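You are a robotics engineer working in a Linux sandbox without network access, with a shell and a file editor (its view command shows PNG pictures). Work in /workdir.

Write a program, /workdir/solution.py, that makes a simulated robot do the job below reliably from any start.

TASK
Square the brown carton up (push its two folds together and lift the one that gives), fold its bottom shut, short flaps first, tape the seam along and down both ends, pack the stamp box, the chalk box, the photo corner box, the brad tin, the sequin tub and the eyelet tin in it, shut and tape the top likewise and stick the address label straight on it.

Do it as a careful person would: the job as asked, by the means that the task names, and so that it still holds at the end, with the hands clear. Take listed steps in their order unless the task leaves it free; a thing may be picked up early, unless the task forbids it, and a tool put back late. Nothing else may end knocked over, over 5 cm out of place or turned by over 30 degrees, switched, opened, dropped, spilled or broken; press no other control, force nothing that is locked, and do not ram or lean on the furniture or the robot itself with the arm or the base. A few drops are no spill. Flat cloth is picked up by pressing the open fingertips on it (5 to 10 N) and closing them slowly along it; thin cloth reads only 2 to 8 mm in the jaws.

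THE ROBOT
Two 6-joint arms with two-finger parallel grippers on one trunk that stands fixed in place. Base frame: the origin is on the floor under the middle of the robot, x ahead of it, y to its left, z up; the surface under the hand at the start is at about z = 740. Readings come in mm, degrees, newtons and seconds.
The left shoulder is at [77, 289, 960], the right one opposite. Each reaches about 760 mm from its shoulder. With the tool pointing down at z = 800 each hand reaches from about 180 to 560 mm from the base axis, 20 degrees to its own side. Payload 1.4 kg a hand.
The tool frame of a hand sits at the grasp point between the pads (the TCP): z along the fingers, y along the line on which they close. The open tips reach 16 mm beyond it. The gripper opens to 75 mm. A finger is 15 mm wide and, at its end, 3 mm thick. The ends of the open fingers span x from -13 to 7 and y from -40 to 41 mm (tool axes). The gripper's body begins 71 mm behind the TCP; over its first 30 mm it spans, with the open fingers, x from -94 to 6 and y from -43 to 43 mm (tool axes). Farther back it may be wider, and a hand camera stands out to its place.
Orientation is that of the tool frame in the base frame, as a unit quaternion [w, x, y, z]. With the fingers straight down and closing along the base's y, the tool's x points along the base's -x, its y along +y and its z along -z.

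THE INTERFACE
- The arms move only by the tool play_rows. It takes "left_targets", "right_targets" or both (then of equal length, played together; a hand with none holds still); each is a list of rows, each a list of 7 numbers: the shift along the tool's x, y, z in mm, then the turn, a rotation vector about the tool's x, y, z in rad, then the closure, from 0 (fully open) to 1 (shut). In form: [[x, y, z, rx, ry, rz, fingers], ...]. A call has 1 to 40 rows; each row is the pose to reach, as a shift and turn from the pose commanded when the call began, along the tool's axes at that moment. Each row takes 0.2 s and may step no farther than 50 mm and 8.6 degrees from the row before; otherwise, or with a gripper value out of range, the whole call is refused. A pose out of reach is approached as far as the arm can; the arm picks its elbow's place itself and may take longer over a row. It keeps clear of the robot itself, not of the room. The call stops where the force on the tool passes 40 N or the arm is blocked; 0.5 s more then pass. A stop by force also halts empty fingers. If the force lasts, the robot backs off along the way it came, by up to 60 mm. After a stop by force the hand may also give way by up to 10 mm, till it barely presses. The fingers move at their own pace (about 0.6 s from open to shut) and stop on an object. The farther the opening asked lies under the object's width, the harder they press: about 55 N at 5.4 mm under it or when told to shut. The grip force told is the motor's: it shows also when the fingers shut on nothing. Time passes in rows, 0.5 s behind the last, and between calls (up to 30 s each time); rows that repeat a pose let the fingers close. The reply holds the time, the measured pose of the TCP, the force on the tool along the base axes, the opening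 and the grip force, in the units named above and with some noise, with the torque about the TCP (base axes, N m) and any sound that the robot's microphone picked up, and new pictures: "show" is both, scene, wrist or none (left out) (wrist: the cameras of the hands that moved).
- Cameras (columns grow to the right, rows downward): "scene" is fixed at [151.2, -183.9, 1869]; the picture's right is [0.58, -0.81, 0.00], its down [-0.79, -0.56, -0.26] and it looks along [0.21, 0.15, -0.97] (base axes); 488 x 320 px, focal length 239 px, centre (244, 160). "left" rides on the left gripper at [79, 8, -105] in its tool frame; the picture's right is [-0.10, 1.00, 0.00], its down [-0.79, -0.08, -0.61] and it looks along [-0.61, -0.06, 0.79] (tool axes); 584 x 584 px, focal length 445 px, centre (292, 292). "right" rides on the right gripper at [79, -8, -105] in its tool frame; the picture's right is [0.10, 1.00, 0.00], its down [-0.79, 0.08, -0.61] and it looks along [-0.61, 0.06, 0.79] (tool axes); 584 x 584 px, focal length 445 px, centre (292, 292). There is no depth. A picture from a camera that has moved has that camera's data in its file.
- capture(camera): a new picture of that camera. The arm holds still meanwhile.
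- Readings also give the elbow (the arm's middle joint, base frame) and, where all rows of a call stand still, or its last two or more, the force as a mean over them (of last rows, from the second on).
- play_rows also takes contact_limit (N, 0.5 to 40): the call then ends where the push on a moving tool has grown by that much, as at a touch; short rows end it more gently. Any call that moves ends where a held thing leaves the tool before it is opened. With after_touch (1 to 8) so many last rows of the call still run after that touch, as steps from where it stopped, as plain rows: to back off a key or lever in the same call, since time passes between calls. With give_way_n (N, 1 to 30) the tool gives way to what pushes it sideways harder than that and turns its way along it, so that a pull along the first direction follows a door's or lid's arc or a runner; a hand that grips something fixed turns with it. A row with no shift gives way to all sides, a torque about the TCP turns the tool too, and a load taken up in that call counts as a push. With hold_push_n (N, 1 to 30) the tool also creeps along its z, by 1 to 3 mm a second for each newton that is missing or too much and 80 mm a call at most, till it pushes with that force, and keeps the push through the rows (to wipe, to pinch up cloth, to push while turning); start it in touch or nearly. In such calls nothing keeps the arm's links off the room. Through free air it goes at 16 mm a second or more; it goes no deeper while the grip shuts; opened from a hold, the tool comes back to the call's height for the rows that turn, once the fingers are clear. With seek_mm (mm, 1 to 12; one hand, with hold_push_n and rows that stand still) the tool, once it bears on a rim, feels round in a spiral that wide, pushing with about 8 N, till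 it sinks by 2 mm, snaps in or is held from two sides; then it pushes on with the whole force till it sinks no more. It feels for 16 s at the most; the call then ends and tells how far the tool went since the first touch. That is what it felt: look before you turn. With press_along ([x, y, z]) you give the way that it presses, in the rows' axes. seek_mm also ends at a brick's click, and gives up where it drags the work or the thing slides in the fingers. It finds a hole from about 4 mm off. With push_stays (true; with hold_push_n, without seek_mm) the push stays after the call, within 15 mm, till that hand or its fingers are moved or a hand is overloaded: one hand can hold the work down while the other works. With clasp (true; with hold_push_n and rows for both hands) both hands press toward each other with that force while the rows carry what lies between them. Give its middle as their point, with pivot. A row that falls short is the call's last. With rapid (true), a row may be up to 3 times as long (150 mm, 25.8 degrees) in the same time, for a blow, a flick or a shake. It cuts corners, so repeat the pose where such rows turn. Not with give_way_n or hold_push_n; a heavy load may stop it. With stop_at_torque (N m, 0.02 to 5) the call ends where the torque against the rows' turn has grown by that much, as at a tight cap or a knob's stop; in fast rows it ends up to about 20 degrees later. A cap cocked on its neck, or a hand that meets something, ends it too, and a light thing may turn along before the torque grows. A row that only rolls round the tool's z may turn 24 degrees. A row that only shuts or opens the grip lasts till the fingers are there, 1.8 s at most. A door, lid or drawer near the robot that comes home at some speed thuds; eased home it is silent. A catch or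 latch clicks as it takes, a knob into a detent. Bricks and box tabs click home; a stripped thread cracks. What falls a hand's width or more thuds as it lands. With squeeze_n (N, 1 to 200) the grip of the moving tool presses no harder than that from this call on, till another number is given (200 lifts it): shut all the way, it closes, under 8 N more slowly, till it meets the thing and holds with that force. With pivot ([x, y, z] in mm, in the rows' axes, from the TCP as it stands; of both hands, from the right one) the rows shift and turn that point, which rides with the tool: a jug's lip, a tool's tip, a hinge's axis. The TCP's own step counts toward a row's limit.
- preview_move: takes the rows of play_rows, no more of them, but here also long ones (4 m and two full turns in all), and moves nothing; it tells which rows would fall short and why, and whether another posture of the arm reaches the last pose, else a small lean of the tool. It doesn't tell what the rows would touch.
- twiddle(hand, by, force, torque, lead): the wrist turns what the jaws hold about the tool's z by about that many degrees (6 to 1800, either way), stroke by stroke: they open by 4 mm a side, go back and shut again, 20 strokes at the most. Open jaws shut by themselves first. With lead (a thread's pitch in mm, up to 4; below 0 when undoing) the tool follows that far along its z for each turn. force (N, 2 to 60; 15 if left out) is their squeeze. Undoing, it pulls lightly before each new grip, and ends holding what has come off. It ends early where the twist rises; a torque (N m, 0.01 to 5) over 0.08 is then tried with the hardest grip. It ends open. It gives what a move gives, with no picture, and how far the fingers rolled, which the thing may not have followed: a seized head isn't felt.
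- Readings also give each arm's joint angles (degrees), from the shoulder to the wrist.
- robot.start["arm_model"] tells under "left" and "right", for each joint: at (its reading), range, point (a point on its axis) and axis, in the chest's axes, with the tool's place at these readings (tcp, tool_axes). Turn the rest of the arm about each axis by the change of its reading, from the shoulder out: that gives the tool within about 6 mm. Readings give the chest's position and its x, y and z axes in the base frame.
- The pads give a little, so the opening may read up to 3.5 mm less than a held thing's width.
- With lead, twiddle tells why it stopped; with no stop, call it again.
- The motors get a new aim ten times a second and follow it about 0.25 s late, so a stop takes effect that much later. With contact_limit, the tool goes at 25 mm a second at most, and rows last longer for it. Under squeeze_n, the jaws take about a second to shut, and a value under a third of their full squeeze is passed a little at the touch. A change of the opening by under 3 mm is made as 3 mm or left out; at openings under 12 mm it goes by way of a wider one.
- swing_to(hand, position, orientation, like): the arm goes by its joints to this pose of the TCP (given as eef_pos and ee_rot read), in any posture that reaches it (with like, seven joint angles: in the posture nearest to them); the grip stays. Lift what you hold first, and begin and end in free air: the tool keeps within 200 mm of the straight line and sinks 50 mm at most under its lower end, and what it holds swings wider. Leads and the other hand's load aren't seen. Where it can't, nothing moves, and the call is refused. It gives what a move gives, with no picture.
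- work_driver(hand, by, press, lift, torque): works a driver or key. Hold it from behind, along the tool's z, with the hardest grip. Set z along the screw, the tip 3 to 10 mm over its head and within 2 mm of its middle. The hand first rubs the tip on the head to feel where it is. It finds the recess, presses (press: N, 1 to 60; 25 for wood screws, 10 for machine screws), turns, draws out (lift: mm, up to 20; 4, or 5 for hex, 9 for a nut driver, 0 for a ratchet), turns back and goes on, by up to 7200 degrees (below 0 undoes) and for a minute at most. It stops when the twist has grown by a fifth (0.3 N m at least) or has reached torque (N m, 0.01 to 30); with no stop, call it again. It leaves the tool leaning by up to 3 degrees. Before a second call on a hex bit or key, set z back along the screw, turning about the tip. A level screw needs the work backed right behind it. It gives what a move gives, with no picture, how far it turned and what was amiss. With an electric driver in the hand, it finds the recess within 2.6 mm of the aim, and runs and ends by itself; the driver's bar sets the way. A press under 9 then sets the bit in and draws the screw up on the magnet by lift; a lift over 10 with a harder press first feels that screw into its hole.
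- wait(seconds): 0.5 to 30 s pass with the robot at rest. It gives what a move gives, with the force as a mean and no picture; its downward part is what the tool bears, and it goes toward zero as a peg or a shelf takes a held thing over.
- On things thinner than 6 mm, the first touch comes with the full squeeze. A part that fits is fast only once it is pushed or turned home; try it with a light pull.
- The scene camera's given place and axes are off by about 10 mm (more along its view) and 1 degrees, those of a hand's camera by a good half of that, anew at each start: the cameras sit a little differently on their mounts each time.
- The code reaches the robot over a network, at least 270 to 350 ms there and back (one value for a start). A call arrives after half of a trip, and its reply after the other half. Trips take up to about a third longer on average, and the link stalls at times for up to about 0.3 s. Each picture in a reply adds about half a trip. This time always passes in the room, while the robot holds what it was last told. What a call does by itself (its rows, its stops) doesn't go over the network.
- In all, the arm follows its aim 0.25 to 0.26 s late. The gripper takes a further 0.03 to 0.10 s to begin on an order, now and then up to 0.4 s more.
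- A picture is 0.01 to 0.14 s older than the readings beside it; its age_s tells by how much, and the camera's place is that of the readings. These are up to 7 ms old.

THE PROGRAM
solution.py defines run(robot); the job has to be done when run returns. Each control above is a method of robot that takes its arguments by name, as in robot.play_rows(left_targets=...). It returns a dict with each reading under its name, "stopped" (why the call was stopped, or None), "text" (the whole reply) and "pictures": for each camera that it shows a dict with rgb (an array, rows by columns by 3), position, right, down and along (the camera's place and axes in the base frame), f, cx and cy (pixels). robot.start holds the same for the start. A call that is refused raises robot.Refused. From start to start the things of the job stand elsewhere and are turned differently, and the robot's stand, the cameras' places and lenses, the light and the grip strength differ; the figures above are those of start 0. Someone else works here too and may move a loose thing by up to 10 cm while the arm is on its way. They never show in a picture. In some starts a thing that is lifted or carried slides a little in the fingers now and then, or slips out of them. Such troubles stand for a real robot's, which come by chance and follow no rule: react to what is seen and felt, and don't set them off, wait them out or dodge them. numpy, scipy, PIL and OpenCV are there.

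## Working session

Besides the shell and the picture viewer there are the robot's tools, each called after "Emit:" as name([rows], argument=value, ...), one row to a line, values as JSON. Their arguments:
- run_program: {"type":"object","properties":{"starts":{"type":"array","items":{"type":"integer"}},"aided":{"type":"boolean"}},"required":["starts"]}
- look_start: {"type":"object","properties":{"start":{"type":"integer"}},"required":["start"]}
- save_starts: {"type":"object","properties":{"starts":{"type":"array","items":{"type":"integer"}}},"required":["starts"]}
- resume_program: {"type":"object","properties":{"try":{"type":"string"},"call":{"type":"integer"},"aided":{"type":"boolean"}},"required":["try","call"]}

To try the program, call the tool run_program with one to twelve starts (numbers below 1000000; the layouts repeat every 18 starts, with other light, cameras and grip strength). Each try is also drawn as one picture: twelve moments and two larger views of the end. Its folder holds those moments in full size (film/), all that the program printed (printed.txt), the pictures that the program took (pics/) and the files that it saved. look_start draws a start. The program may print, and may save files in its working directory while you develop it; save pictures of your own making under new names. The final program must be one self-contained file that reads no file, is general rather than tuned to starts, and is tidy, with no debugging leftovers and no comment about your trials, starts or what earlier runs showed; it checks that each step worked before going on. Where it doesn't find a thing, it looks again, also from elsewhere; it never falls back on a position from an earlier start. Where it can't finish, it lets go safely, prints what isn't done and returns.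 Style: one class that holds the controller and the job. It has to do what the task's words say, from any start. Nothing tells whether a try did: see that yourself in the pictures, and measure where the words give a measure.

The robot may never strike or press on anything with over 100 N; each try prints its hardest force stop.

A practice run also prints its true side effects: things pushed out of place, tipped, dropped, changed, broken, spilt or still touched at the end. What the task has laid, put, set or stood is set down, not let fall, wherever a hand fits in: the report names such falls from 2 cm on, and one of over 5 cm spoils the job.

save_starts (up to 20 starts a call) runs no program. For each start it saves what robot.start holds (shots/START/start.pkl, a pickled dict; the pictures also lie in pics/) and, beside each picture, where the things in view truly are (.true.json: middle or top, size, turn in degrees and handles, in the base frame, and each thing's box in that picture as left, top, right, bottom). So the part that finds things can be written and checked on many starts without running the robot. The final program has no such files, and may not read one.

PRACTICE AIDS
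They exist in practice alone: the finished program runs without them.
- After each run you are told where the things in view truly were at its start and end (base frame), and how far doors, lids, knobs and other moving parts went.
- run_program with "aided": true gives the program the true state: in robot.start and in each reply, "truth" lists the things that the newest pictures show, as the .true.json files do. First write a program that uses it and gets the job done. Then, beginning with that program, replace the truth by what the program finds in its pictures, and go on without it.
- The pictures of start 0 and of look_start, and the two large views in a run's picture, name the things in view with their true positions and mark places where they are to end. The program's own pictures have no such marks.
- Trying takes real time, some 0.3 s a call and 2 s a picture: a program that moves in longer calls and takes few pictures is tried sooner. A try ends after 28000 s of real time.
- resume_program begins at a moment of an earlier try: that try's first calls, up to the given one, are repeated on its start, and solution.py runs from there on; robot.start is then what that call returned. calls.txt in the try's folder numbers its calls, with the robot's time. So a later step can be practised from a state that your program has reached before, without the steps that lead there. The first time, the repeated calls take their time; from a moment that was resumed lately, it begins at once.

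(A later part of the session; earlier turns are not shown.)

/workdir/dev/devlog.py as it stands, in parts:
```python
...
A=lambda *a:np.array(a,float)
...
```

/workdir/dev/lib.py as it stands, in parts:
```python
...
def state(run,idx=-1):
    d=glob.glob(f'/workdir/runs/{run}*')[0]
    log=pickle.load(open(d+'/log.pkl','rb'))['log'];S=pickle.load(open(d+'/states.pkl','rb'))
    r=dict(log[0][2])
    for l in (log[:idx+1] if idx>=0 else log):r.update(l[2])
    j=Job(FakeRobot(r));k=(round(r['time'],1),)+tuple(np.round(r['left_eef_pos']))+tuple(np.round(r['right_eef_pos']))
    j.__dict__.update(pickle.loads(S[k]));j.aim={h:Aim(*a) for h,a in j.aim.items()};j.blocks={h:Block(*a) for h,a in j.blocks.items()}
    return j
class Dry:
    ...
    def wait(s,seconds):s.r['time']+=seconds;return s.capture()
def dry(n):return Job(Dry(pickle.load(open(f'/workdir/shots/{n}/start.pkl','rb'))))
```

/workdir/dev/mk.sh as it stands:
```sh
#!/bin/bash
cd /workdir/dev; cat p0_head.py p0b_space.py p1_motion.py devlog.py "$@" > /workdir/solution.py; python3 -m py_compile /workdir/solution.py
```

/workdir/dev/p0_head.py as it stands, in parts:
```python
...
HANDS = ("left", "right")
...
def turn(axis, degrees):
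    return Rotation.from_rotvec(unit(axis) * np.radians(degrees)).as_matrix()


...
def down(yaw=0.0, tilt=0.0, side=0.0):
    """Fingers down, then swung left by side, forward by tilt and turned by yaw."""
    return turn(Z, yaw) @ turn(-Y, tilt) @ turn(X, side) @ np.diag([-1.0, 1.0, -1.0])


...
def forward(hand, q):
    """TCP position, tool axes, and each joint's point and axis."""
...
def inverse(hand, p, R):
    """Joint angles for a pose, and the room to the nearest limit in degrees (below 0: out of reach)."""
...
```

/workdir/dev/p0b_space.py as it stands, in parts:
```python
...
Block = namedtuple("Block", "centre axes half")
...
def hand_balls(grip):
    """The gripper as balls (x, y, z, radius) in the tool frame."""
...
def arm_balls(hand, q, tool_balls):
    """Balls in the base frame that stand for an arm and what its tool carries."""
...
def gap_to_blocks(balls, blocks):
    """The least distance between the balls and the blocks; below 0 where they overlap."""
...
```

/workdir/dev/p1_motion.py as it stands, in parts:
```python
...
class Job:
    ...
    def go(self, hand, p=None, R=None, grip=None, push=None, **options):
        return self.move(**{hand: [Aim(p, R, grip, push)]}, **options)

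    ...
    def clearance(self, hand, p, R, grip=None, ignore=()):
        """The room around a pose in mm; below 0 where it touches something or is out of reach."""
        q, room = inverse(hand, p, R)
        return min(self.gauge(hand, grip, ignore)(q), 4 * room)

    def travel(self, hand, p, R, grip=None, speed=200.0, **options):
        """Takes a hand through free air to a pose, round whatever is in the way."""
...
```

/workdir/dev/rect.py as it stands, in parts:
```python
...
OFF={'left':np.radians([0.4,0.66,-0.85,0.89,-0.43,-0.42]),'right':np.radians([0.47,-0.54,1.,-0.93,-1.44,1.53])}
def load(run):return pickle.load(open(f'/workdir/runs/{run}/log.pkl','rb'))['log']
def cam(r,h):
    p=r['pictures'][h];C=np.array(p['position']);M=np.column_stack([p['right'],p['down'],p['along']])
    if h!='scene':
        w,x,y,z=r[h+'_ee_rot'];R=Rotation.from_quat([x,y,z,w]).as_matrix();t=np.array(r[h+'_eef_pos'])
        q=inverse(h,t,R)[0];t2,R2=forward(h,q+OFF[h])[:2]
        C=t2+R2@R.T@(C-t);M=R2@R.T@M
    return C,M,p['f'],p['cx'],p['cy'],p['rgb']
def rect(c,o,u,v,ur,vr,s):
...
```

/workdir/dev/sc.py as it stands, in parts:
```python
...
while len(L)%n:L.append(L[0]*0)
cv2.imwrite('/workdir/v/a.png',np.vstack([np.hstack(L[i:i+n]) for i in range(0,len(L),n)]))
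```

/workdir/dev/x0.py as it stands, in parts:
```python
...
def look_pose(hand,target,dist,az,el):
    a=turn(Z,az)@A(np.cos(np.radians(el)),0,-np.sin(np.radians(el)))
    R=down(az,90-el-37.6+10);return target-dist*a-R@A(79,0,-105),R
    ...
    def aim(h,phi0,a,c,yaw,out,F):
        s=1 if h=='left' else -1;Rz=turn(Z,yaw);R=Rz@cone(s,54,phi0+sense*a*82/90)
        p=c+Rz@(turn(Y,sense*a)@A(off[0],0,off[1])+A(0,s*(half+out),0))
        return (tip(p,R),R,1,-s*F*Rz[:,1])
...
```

```bash
cd /workdir/dev; cat > t3.py <<'EOF'
exec(open('rect.py').read())
T=[]
for n in range(18):
    st=pickle.load(open(f'/workdir/shots/{n}/start.pkl','rb'))
    C,M,f,cx,cy,im=cam(st,'scene');s=0.2
    U,V=np.meshgrid(np.arange(750,-850,-1/s),np.arange(1100,-200,-1/s))
    P=(np.stack([V,U,U*0+740],-1)-C)@M
    o=cv2.remap(im[...,::-1].copy(),(cx+f*P[...,0]/P[...,2]-.5).astype('f4'),(cy+f*P[...,1]/P[...,2]-.5).astype('f4'),cv2.INTER_CUBIC)
    for y in(-400,-600):o[::4,int((750-y)*s)]=(0,0,255)
    for x in(200,600,800):o[int((1100-x)*s),::4]=(0,0,255)
    cv2.putText(o,str(n),(3,15),0,.6,(0,255,255),2);T.append(o)
cv2.imwrite('/workdir/v/a.png',np.vstack([np.hstack(T[i:i+5]+[T[0]*0]*(5-len(T[i:i+5]))) for i in range(0,18,5)]))
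EOF
python3 t3.py
```

```text
(no output)
```

View /workdir/v/a.png

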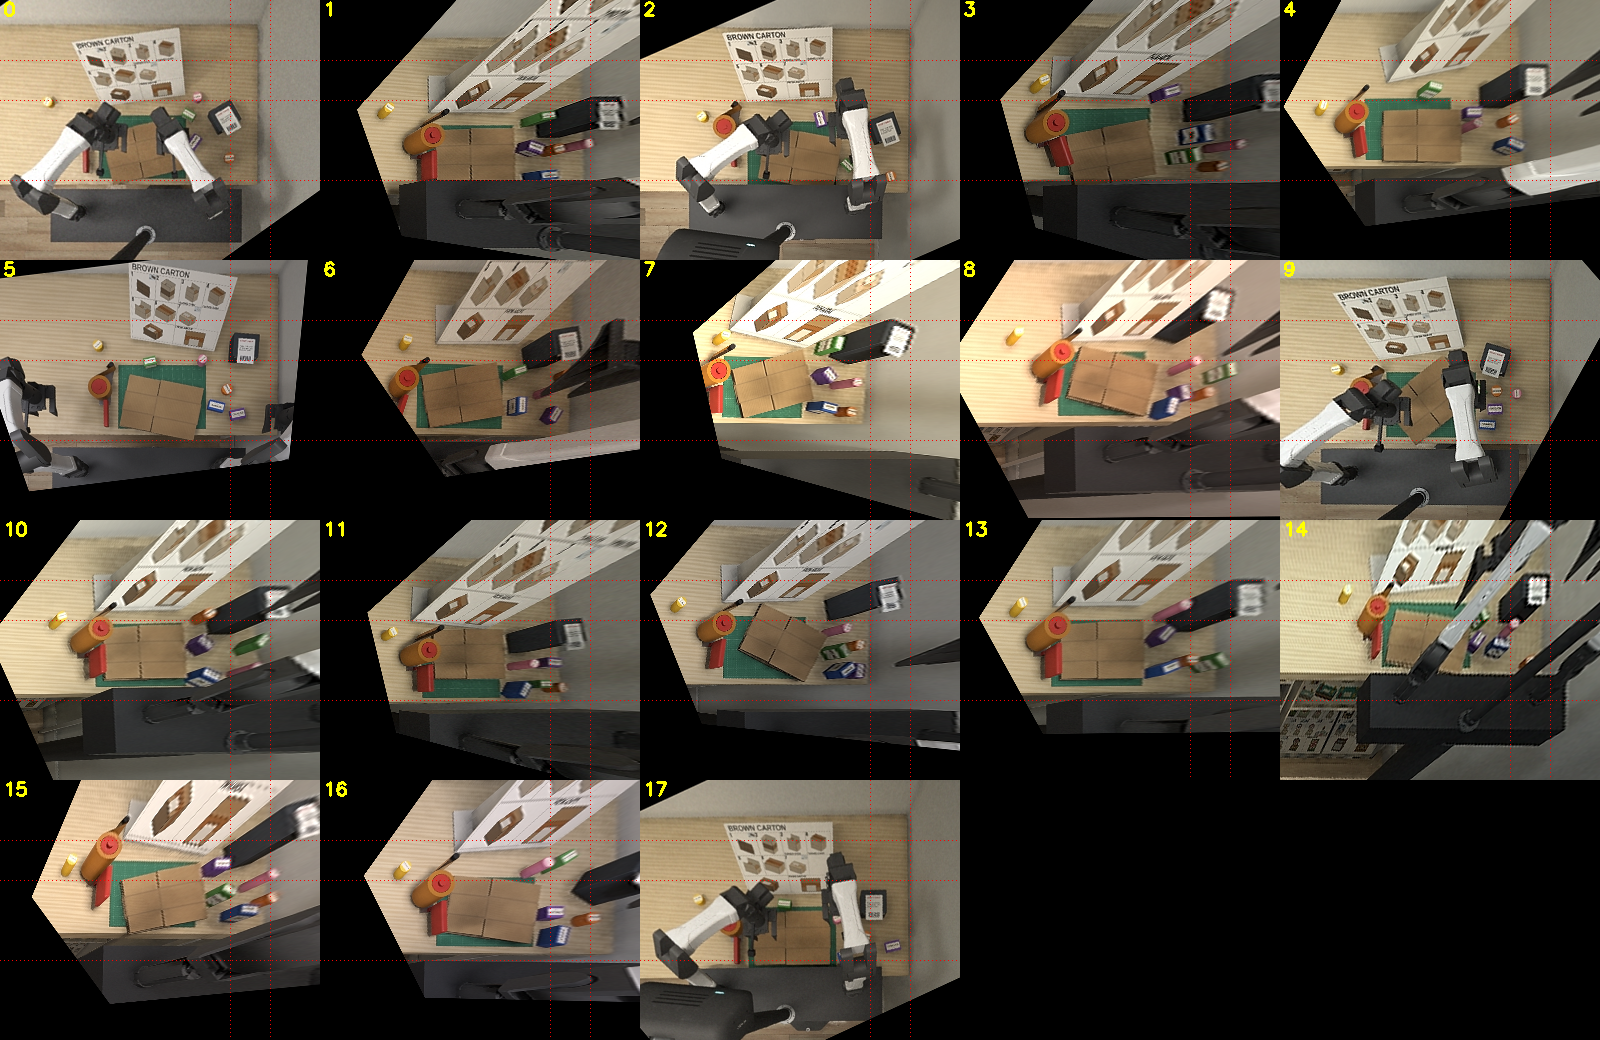

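```bash
cd /workdir/dev; cat > t4.py <<'EOF'
exec(open('rect.py').read())
import glob
T=[]
for n in range(10):
    d=pickle.load(open(glob.glob(f'/workdir/runs/0[78][09]_start{n}/log.pkl')[0],'rb'))
    k=[e[1] for e in d['extra'] if e[0]=='right'][-1]
    C,M,f,cx,cy,im=cam(d['log'][k][2],'right');o=im[...,::-1].copy()
    for z,col in((740,(0,0,255)),(0,(255,0,0))):
      for y in range(-400,-801,-100):
        P=(np.array([[x,y,z] for x in np.arange(-400,500,15 if z else 40)])-C)@M
        for p in P:
            if p[2]>50:cv2.circle(o,(int(cx+f*p[0]/p[2]),int(cy+f*p[1]/p[2])),2,col,-1)
    o=cv2.resize(o[:380][::-1,::-1],None,fx=.55,fy=.55,interpolation=cv2.INTER_AREA)
    cv2.putText(o,str(n),(3,15),0,.6,(0,255,255),2);T.append(o)
cv2.imwrite('/workdir/v/a.png',np.vstack([np.hstack(T[i:i+5]) for i in range(0,10,5)]))
EOF
python3 t4.py
```

```text
(no output)
```

View /workdir/v/a.png

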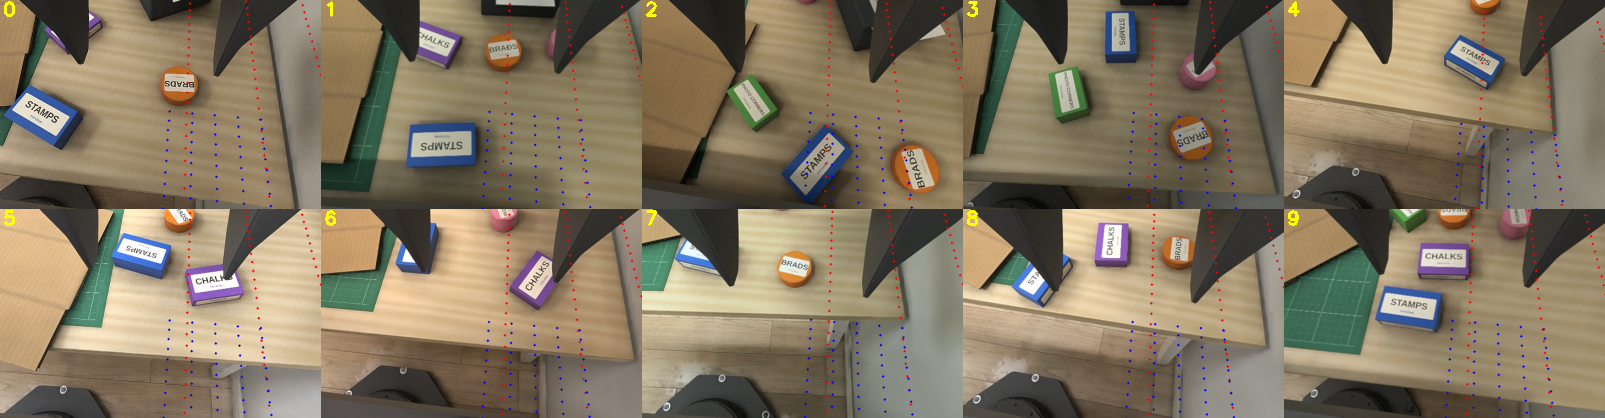

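```bash
cd /workdir/dev; cat > k6.py <<'EOF'
exec(open('lib.py').read())
def walls(c,b,top=926):
    R=turn(Z,b);zc=(741+top)/2;h=(top-741)/2;c=A(c[0],c[1],zc)
    return [Block(c+R@A(k*112,0,0),R,A(2,84,h)) for k in(-1,1)]+[Block(c+R@A(0,k*82,0),R,A(114,2,h)) for k in(-1,1)]
c=A(400,0,0);b=90
W=walls(c,b)
for hand,yaw in(('right',90),):
  for n in(0,25,36,45):
    row=[]
    for s in range(-70,81,10):
        best=(-99,)
        for t in range(-45,50,5):
            for sd in range(0,31,5) if n else[0]:
                for dy in(-20,-10,0,10,20) if n else [0]:
                    R=down(yaw+dy,t,sd);p=c+turn(Z,b)@A(s,n,768)
                    q,room=inverse(hand,p,R);B=arm_balls(hand,q,hand_balls(1-60/75))
                    g=min(gap_to_blocks(B,W),4*room)
                    if g>best[0]:best=(g,t,sd,dy)
        row.append(f"{s}:{best[0]:.0f}({best[1]},{best[2]},{best[3]})")
    print(n,' '.join(row))
EOF
python3 k6.py; for r in 041 042 043; do echo $r; grep -v TEXT /workdir/runs/${r}*/printed.txt | grep -E "rest|^ +[a-z]" | cut -c1-150 | head -14; done
```

```text
0 -70:-5(15,0,0) -60:-5(10,0,0) -50:-4(15,0,0) -40:-4(20,0,0) -30:-3(25,0,0) -20:-3(20,0,0) -10:-3(25,0,0) 0:-1(5,0,0) 10:-0(10,0,0) 20:1(15,0,0) 30:4(20,0,0) 40:7(25,0,0) 50:9(30,0,0) 60:10(40,0,0) 70:10(45,0,0) 80:6(45,0,0)
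25 -70:-3(-5,0,-20) -60:-2(0,0,-20) -50:-4(-5,5,0) -40:-4(20,5,0) -30:-3(25,5,0) -20:-3(20,5,0) -10:-2(25,10,-10) 0:-1(5,5,-20) 10:0(10,5,-20) 20:-1(15,10,-20) 30:1(20,10,-20) 40:2(25,10,-10) 50:3(30,15,-20) 60:1(45,20,-20) 70:2(45,20,-20) 80:3(45,20,-20)
36 -70:-4(-25,0,-20) -60:-5(-10,10,0) -50:-5(10,10,-20) -40:-5(30,10,0) -30:-5(5,10,0) -20:-4(-5,5,-20) -10:-5(0,10,-10) 0:-4(5,10,-10) 10:-5(10,10,-20) 20:-5(10,10,-20) 30:-3(20,15,-20) 40:-2(25,15,-10) 50:-2(25,15,-10) 60:-2(30,20,-20) 70:-4(35,20,-20) 80:-4(45,25,-20)
45 -70:-7(-5,15,0) -60:-7(-10,15,0) -50:-7(5,15,0) -40:-7(10,15,0) -30:-7(15,15,0) -20:-7(-5,10,-20) -10:-7(15,15,0) 0:-7(25,15,0) 10:-7(10,15,-20) 20:-7(10,15,-20) 30:-7(10,15,-20) 40:-7(35,20,-10) 50:-7(35,20,-10) 60:-7(35,20,-10) 70:-6(35,25,-20) 80:-7(45,15,0)
041
      bB:0 bT:1 bW:92 fB:0 fT:-0 lB:90 lT:1 lW:88 rB:84 rT:0 rW:88 carton[310.0, 9.0, 873.0] y-89.0 t90
   rest {'l': 47.0, 'r': 43.2, 'f': 0.1, 'b': 0.0}
      bB:0 bW:92 fB:0 fT:-1 lB:108 lT:1 lW:88 rB:106 rT:0 rW:88 carton[313.0, 10.0, 873.0] y-89.0 t90
   rest {'l': 57.6, 'r': 56.4, 'f': 0.1, 'b': 0.0}
      bB:0 bW:92 fB:0 fT:-1 lB:126 lT:1 lW:88 rB:123 rT:0 rW:88 carton[313.0, 10.0, 873.0] y-89.0 t90
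   rest {'l': 67.4, 'r': 65.4, 'f': 0.0, 'b': 0.0}
      bB:0 bW:92 fB:-0 fT:-0 lB:130 lT:1 lW:88 rB:127 rT:0 rW:88 carton[313.0, 10.0, 873.0] y-88.0 t90
   rest {'l': 78.1, 'r': 76.3, 'f': -0.0, 'b': 0.0}
      bB:0 bW:92 fB:-0 fT:-0 lB:139 lT:1 lW:88 rB:139 rT:0 rW:88 carton[312.0, 10.0, 873.0] y-88.0 t90
   rest {'l': 81.3, 'r': 80.4, 'f': -0.2, 'b': 0.0}
042
      bB:2 bW:92 fB:-0 fT:1 lB:81 lT:1 lW:88 rB:80 rT:0 rW:88 carton[305.0, 12.0, 873.0] y-90.0 t90
      bB:18 bW:90 fB:4 fT:-12 lB:82 lT:1 lW:90 rB:81 rW:90 carton[331.0, 8.0, 872.0] y-96.0 t90
   rest {'l': 81.2, 'r': 80.3, 'f': 2.1, 'b': 11.4}
      bB:18 bW:90 fB:1 fT:-13 lB:82 lW:90 rB:81 rT:0 rW:90 carton[341.0, 23.0, 871.0] y-103.0 t90
   rest {'l': 84.5, 'r': 86.4, 'f': 0.8, 'b': 34.1}
      bB:33 bW:92 fB:2 fT:-7 lB:83 lW:88 rB:88 rT:0 rW:88 carton[367.0, 24.0, 873.0] y-104.0 t90
   rest {'l': 82.8, 'r': 87.7, 'f': 1.4, 'b': 32.5}
043
      bB:0 bW:92 fB:-0 fT:0 lB:139 lT:1 lW:88 rB:138 rT:0 rW:88 carton[312.0, 10.0, 873.0] y-88.0 t90
   rest {'l': 86.5, 'r': 85.9, 'f': -0.1, 'b': 0.0}
      bB:0 bW:92 fB:-0 fT:0 lB:142 lT:1 lW:88 rB:140 rT:0 rW:88 carton[312.0, 10.0, 873.0] y-88.0 t90
   rest {'l': 89.4, 'r': 87.5, 'f': -0.1, 'b': 0.0}
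      bB:2 bW:92 fB:-0 fT:1 lB:89 lT:1 lW:88 rB:87 rT:0 rW:88 carton[304.0, 12.0, 873.0] y-90.0 t90
      bB:14 bW:88 fB:7 fT:1 lB:89 lT:1 lW:92 rB:88 rT:0 rW:92 carton[315.0, 10.0, 873.0] y-98.0 t90
```

```bash
cd /workdir/dev; cat ov.py e4.py; grep -l "$(sed -n 3p e4.py | cut -c1-40 | sed 's/[][*]/./g')" ../runs/*/solution.py | head
```

```text
exec(open('/workdir/solution.py').read());exec(open('/workdir/dev/rect.py').read().split("OFF=")[0].split("exec(open('/workdir/dev/p0_head.py').read())")[0]);exec('OFF='+open('/workdir/dev/rect.py').read().split("OFF=",1)[1])
def Q(r,h):
    w,x,y,z=r[h+'_ee_rot'];return inverse(h,r[h+'_eef_pos'],Rotation.from_quat([x,y,z,w]).as_matrix())[0]
def overlay(r,camname,S,balls,crop=None):
    C,M,f,cx,cy,im=cam(r,camname);im=cv2.resize(im[...,::-1],None,fx=S,fy=S,interpolation=cv2.INTER_CUBIC)
    for B,col in balls:
        for b in B:
            P=(b[:3]-C)@M
            if P[2]>50:cv2.circle(im,(int(S*(cx+f*P[0]/P[2])),int(S*(cy+f*P[1]/P[2]))),int(S*f*b[3]/P[2]),col,1)
    return im if crop is None else im[crop[1]*S:crop[3]*S,crop[0]*S:crop[2]*S]
def experiment(j):
    cal10(j)
    x=425;yl=230;yh=10
    for sl,sr in [(-12,12),(-18,5)]:
      RL=down(0,0,sl);RR=down(0,0,sr)
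      j.move(left=[(tip(A(x,yl+10,830),RL),RL,1)],right=[(tip(A(x,-165,830),RR),RR,1)],arcs=True)
      j.move(left=[(tip(A(x,yl+6,741),RL),RL,1)],right=[(tip(A(x,-158,742),RR),RR,1)],speed=80)
      F=20
      j.move(left=[(tip(A(x,yl+2,741),RL),RL,1,A(0,-F,-4))],right=[(tip(A(x,-152,742),RR),RR,1,A(0,F,0))],speed=40,rest=3,show='scene');say(j,str(F))
      for dz in [6,14,25,40]:
        j.move(right=[(tip(A(x,-152+dz*dz/600,742+dz),RR),RR,1,A(0,F,1-F*dz/380))],speed=20,rest=3,show='scene');say(j,str(dz))
      if truth(j)['left wall']['now']>5: return
      j.move(right=[(tip(A(x,-152,743),RR),RR,1,A(0,3,0)),(tip(A(x,-160,745),RR),RR,1,NO_PUSH)],left=[(None,None,None,A(0,-3,-3)),(tip(A(x,yl+8,745),RL),RL,1,NO_PUSH)],speed=40)
    # slot
    y0=truth(j)['left wall']['pivot'][1];RL=down(0,0,6);RR=down(0,0,25);fp=A(0,-38.5,16)
    j.go('left',tip(A(x,yl+8,830),RL))
    j.contact['left']=fp
    j.move(left=[(A(362,y0+10,800)-RL@fp,RL,0),(A(362,y0+10,754)-RL@fp,RL,0,A(0,0,-2))],right=[(tip(A(x,-158,742),RR),RR,1)],speed=80,show='both');say(j)
    j.move(left=[(A(362,y0-2,748)-RL@fp,RL,0,A(0,0,-3)),(A(362,y0-1,745)-RL@fp,RL,0,A(0,0,-12))],speed=20,show='both');say(j)
    for dz in [0,8,16,24,32]:
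        j.move(right=[(tip(A(x,y0-220+dz*dz/320,742+dz),RR),RR,1,A(0,5,0 if dz==0 else 2))],speed=20,rest=3,show='both');say(j,str(dz))
    j.go('left',j.aim['left'].p+[0,0,60],push=NO_PUSH,show='scene',speed=60);say(j)
../runs/008_start10/solution.py
../runs/009_start10/solution.py
../runs/010_start10/solution.py
../runs/011_start10/solution.py
../runs/012_start10/solution.py
../runs/014_start10/solution.py
../runs/015_start10/solution.py
../runs/017_start10/solution.py
../runs/018_start10/solution.py
../runs/019_start10/solution.py
```

```bash
cd /workdir/dev; cat > e31.py <<'EOF'
def experiment(j):
    j.go('right',j.aim['right'].p+A(0,-50,40))
    p=A(330,-60,1000)
    j.blocks['box']=Block(A(400,20,833),np.eye(3),A(114,86,93))
    p=A(330,-170,985)
    for yaw in(0,90):
        j.travel('right',p,down(yaw),1-52/75)
        t=p+85*Z+turn(Z,yaw)@A(25,0,0)
        best=max(((min(j.clearance('left',*look_pose('left',t,d,az,el)),30)-abs(az+90)*.5-abs(el),d,az,el) for d in(300,340) for az in range(-110,-69,5) for el in(0,5,10,15)))
        print(best);j.travel('left',*look_pose('left',t,*best[1:]),0,rest=3,show='wrist')
EOF
./mk.sh x0.py e31.py; cat > t2.py <<'EOF'
import sys
exec(open('lib.py').read());exec(open(sys.argv[1]).read())
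j=state(sys.argv[2],int(sys.argv[3]) if len(sys.argv)>3 else -1);T=j.reading.get('truth');j.robot=Dry(j.reading)
for h in HANDS:j.robot.cmd[h]=forward(h,j.command[h])[:2]
experiment(j);print('ok',j.robot.n)
EOF
python3 t2.py e31.py 077
```

```text
(30.0, 340, -90, 0)
(30.0, 340, -90, 0)
ok 5
```

Emit:
resume_program(try="077_start10", call=152, aided=true)

```text
start 10: the program ran to its end; ended at 508 s after 5 calls; force stops 0; side effects: none; picture: runs/081_start10/film.png
truly, at the start (base frame, mm): brown carton middle [425.0, 120.0, 743.0], turned -90.0 degrees; stamp box middle [292.0, -210.0, 756.0], turned -115.0 degrees; brown carton inside top [380.0, 120.0, 825.0], turned -90.0 degrees; chalk box middle [455.0, -221.0, 752.0], turned 52.0 degrees; photo corner box middle [447.0, -447.0, 757.0], turned -46.0 degrees; brad tin middle [598.0, -246.0, 752.0], turned -57.0 degrees; sequin tub middle [318.0, -399.0, 759.0], turned -71.0 degrees; eyelet tin middle [584.0, 459.0, 755.0], turned -74.0 degrees; address label middle [545.0, -358.0, 815.0], turned -90.0 degrees; brown carton left bottom flap middle [338.0, 150.0, 750.0], turned to 0.0 degrees (shut 90.0, open 0.0); brown carton front bottom flap middle [334.0, 120.0, 743.0], turned to 0.0 degrees (shut 90.0, open 0.0); brown carton left wall middle [425.0, 150.0, 750.0], turned to 2.0 degrees (shut 90.0, open 0.0); brown carton back bottom flap middle [334.0, -40.0, 753.0], turned to 0.0 degrees (shut 90.0, open 0.0); brown carton back wall middle [425.0, -40.0, 753.0], turned to 178.0 degrees (shut 90.0, open 0.0); brown carton left top flap middle [512.0, 150.0, 750.0], turned to 0.0 degrees (shut 90.0, open 0.0); brown carton front top flap middle [516.0, 120.0, 743.0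], turned to 0.0 degrees (shut 90.0, open 0.0)
truly, at the end (base frame, mm): brown carton middle [398.0, 100.0, 794.0], turned -1.0 degrees; stamp box middle [292.0, -210.0, 756.0], turned -115.0 degrees; chalk box middle [455.0, -221.0, 752.0], turned 52.0 degrees; sequin tub middle [318.0, -399.0, 759.0], turned -71.0 degrees; eyelet tin middle [592.0, 478.0, 755.0], turned -83.0 degrees; brown carton back top flap middle [401.0, -63.0, 885.0], turned to 0.5 degrees (shut 90.0, open 0.0); brown carton left top flap middle [288.0, 20.0, 881.0], turned to 1.2 degrees (shut 90.0, open 0.0); brown carton front top flap middle [398.0, 100.0, 885.0], turned to 0.4 degrees (shut 90.0, open 0.0); brown carton back wall middle [401.0, -63.0, 794.0], turned to 91.8 degrees (shut 90.0, open 0.0); brown carton left wall middle [288.0, 19.0, 794.0], turned to 88.2 degrees (shut 90.0, open 0.0); brown carton right top flap middle [511.0, 18.0, 881.0], turned to 0.0 degrees (shut 90.0, open 0.0); brown carton right wall middle [511.0, 17.0, 794.0], turned to 88.2 degrees (shut 90.0, open 0.0)
truly, parts that move: brown carton left bottom flap turns from 90 (shut) to 0 (open) degrees: 0 at the start, 0 to 0 on the way, 0 at the end; brown carton front bottom flap turns from 90 (shut) to 0 (open) degrees: 0 at the start, 0 to 90.2 on the way, 90.2 at the end; brown carton left wall turns from 90 (shut) to 0 (open) degrees: 2 at the start, 2 to 88.2 on the way, 88.2 at the end; brown carton back bottom flap turns from 90 (shut) to 0 (open) degrees: 0 at the start, 0 to 90.1 on the way, 89.9 at the end; brown carton back wall turns from 90 (shut) to 0 (open) degrees: 178 at the start, 91.8 to 178 on the way, 91.8 at the end; brown carton left top flap turns from 90 (shut) to 0 (open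) degrees: 0 at the start, 0 to 1.2 on the way, 1.2 at the end; brown carton front top flap turns from 90 (shut) to 0 (open) degrees: 0 at the start, 0 to 0.6 on the way, 0.4 at the end; brown carton right top flap turns from 90 (shut) to 0 (open) degrees: 0 at the start, 0 to 0 on the way, 0 at the end
state 0.0 /workdir/runs/077_start10/states.pkl
(30.0, 340, -90, 0)
(30.0, 340, -90, 0)
```

```bash
cd /workdir/dev; cat > t4.py <<'EOF'
exec(open('rect.py').read())
L=load('081_start10');T=[]
for k,ax in((3,1),(5,0)):
    r=L[k][2];w,x,y,z=r['right_ee_rot'];q=inverse('right',r['right_eef_pos'],Rotation.from_quat([x,y,z,w]).as_matrix())[0]
    p,R=forward('right',q+OFF['right'])[:2]
    c=cam(r,'left');u=R[:,1-ax] if ax else R[:,1]
    u=R[:,0] if k==3 else R[:,1]
    o=rect(c,p if k==3 else p+R[:,0]*-30,u,-R[:,2],(-170,130) if k==3 else(-110,110),(-30,250),3);T.append(o)
cv2.imwrite('/workdir/v/a.png',np.hstack(T))
EOF
python3 t4.py
```

```text
(no output)
```

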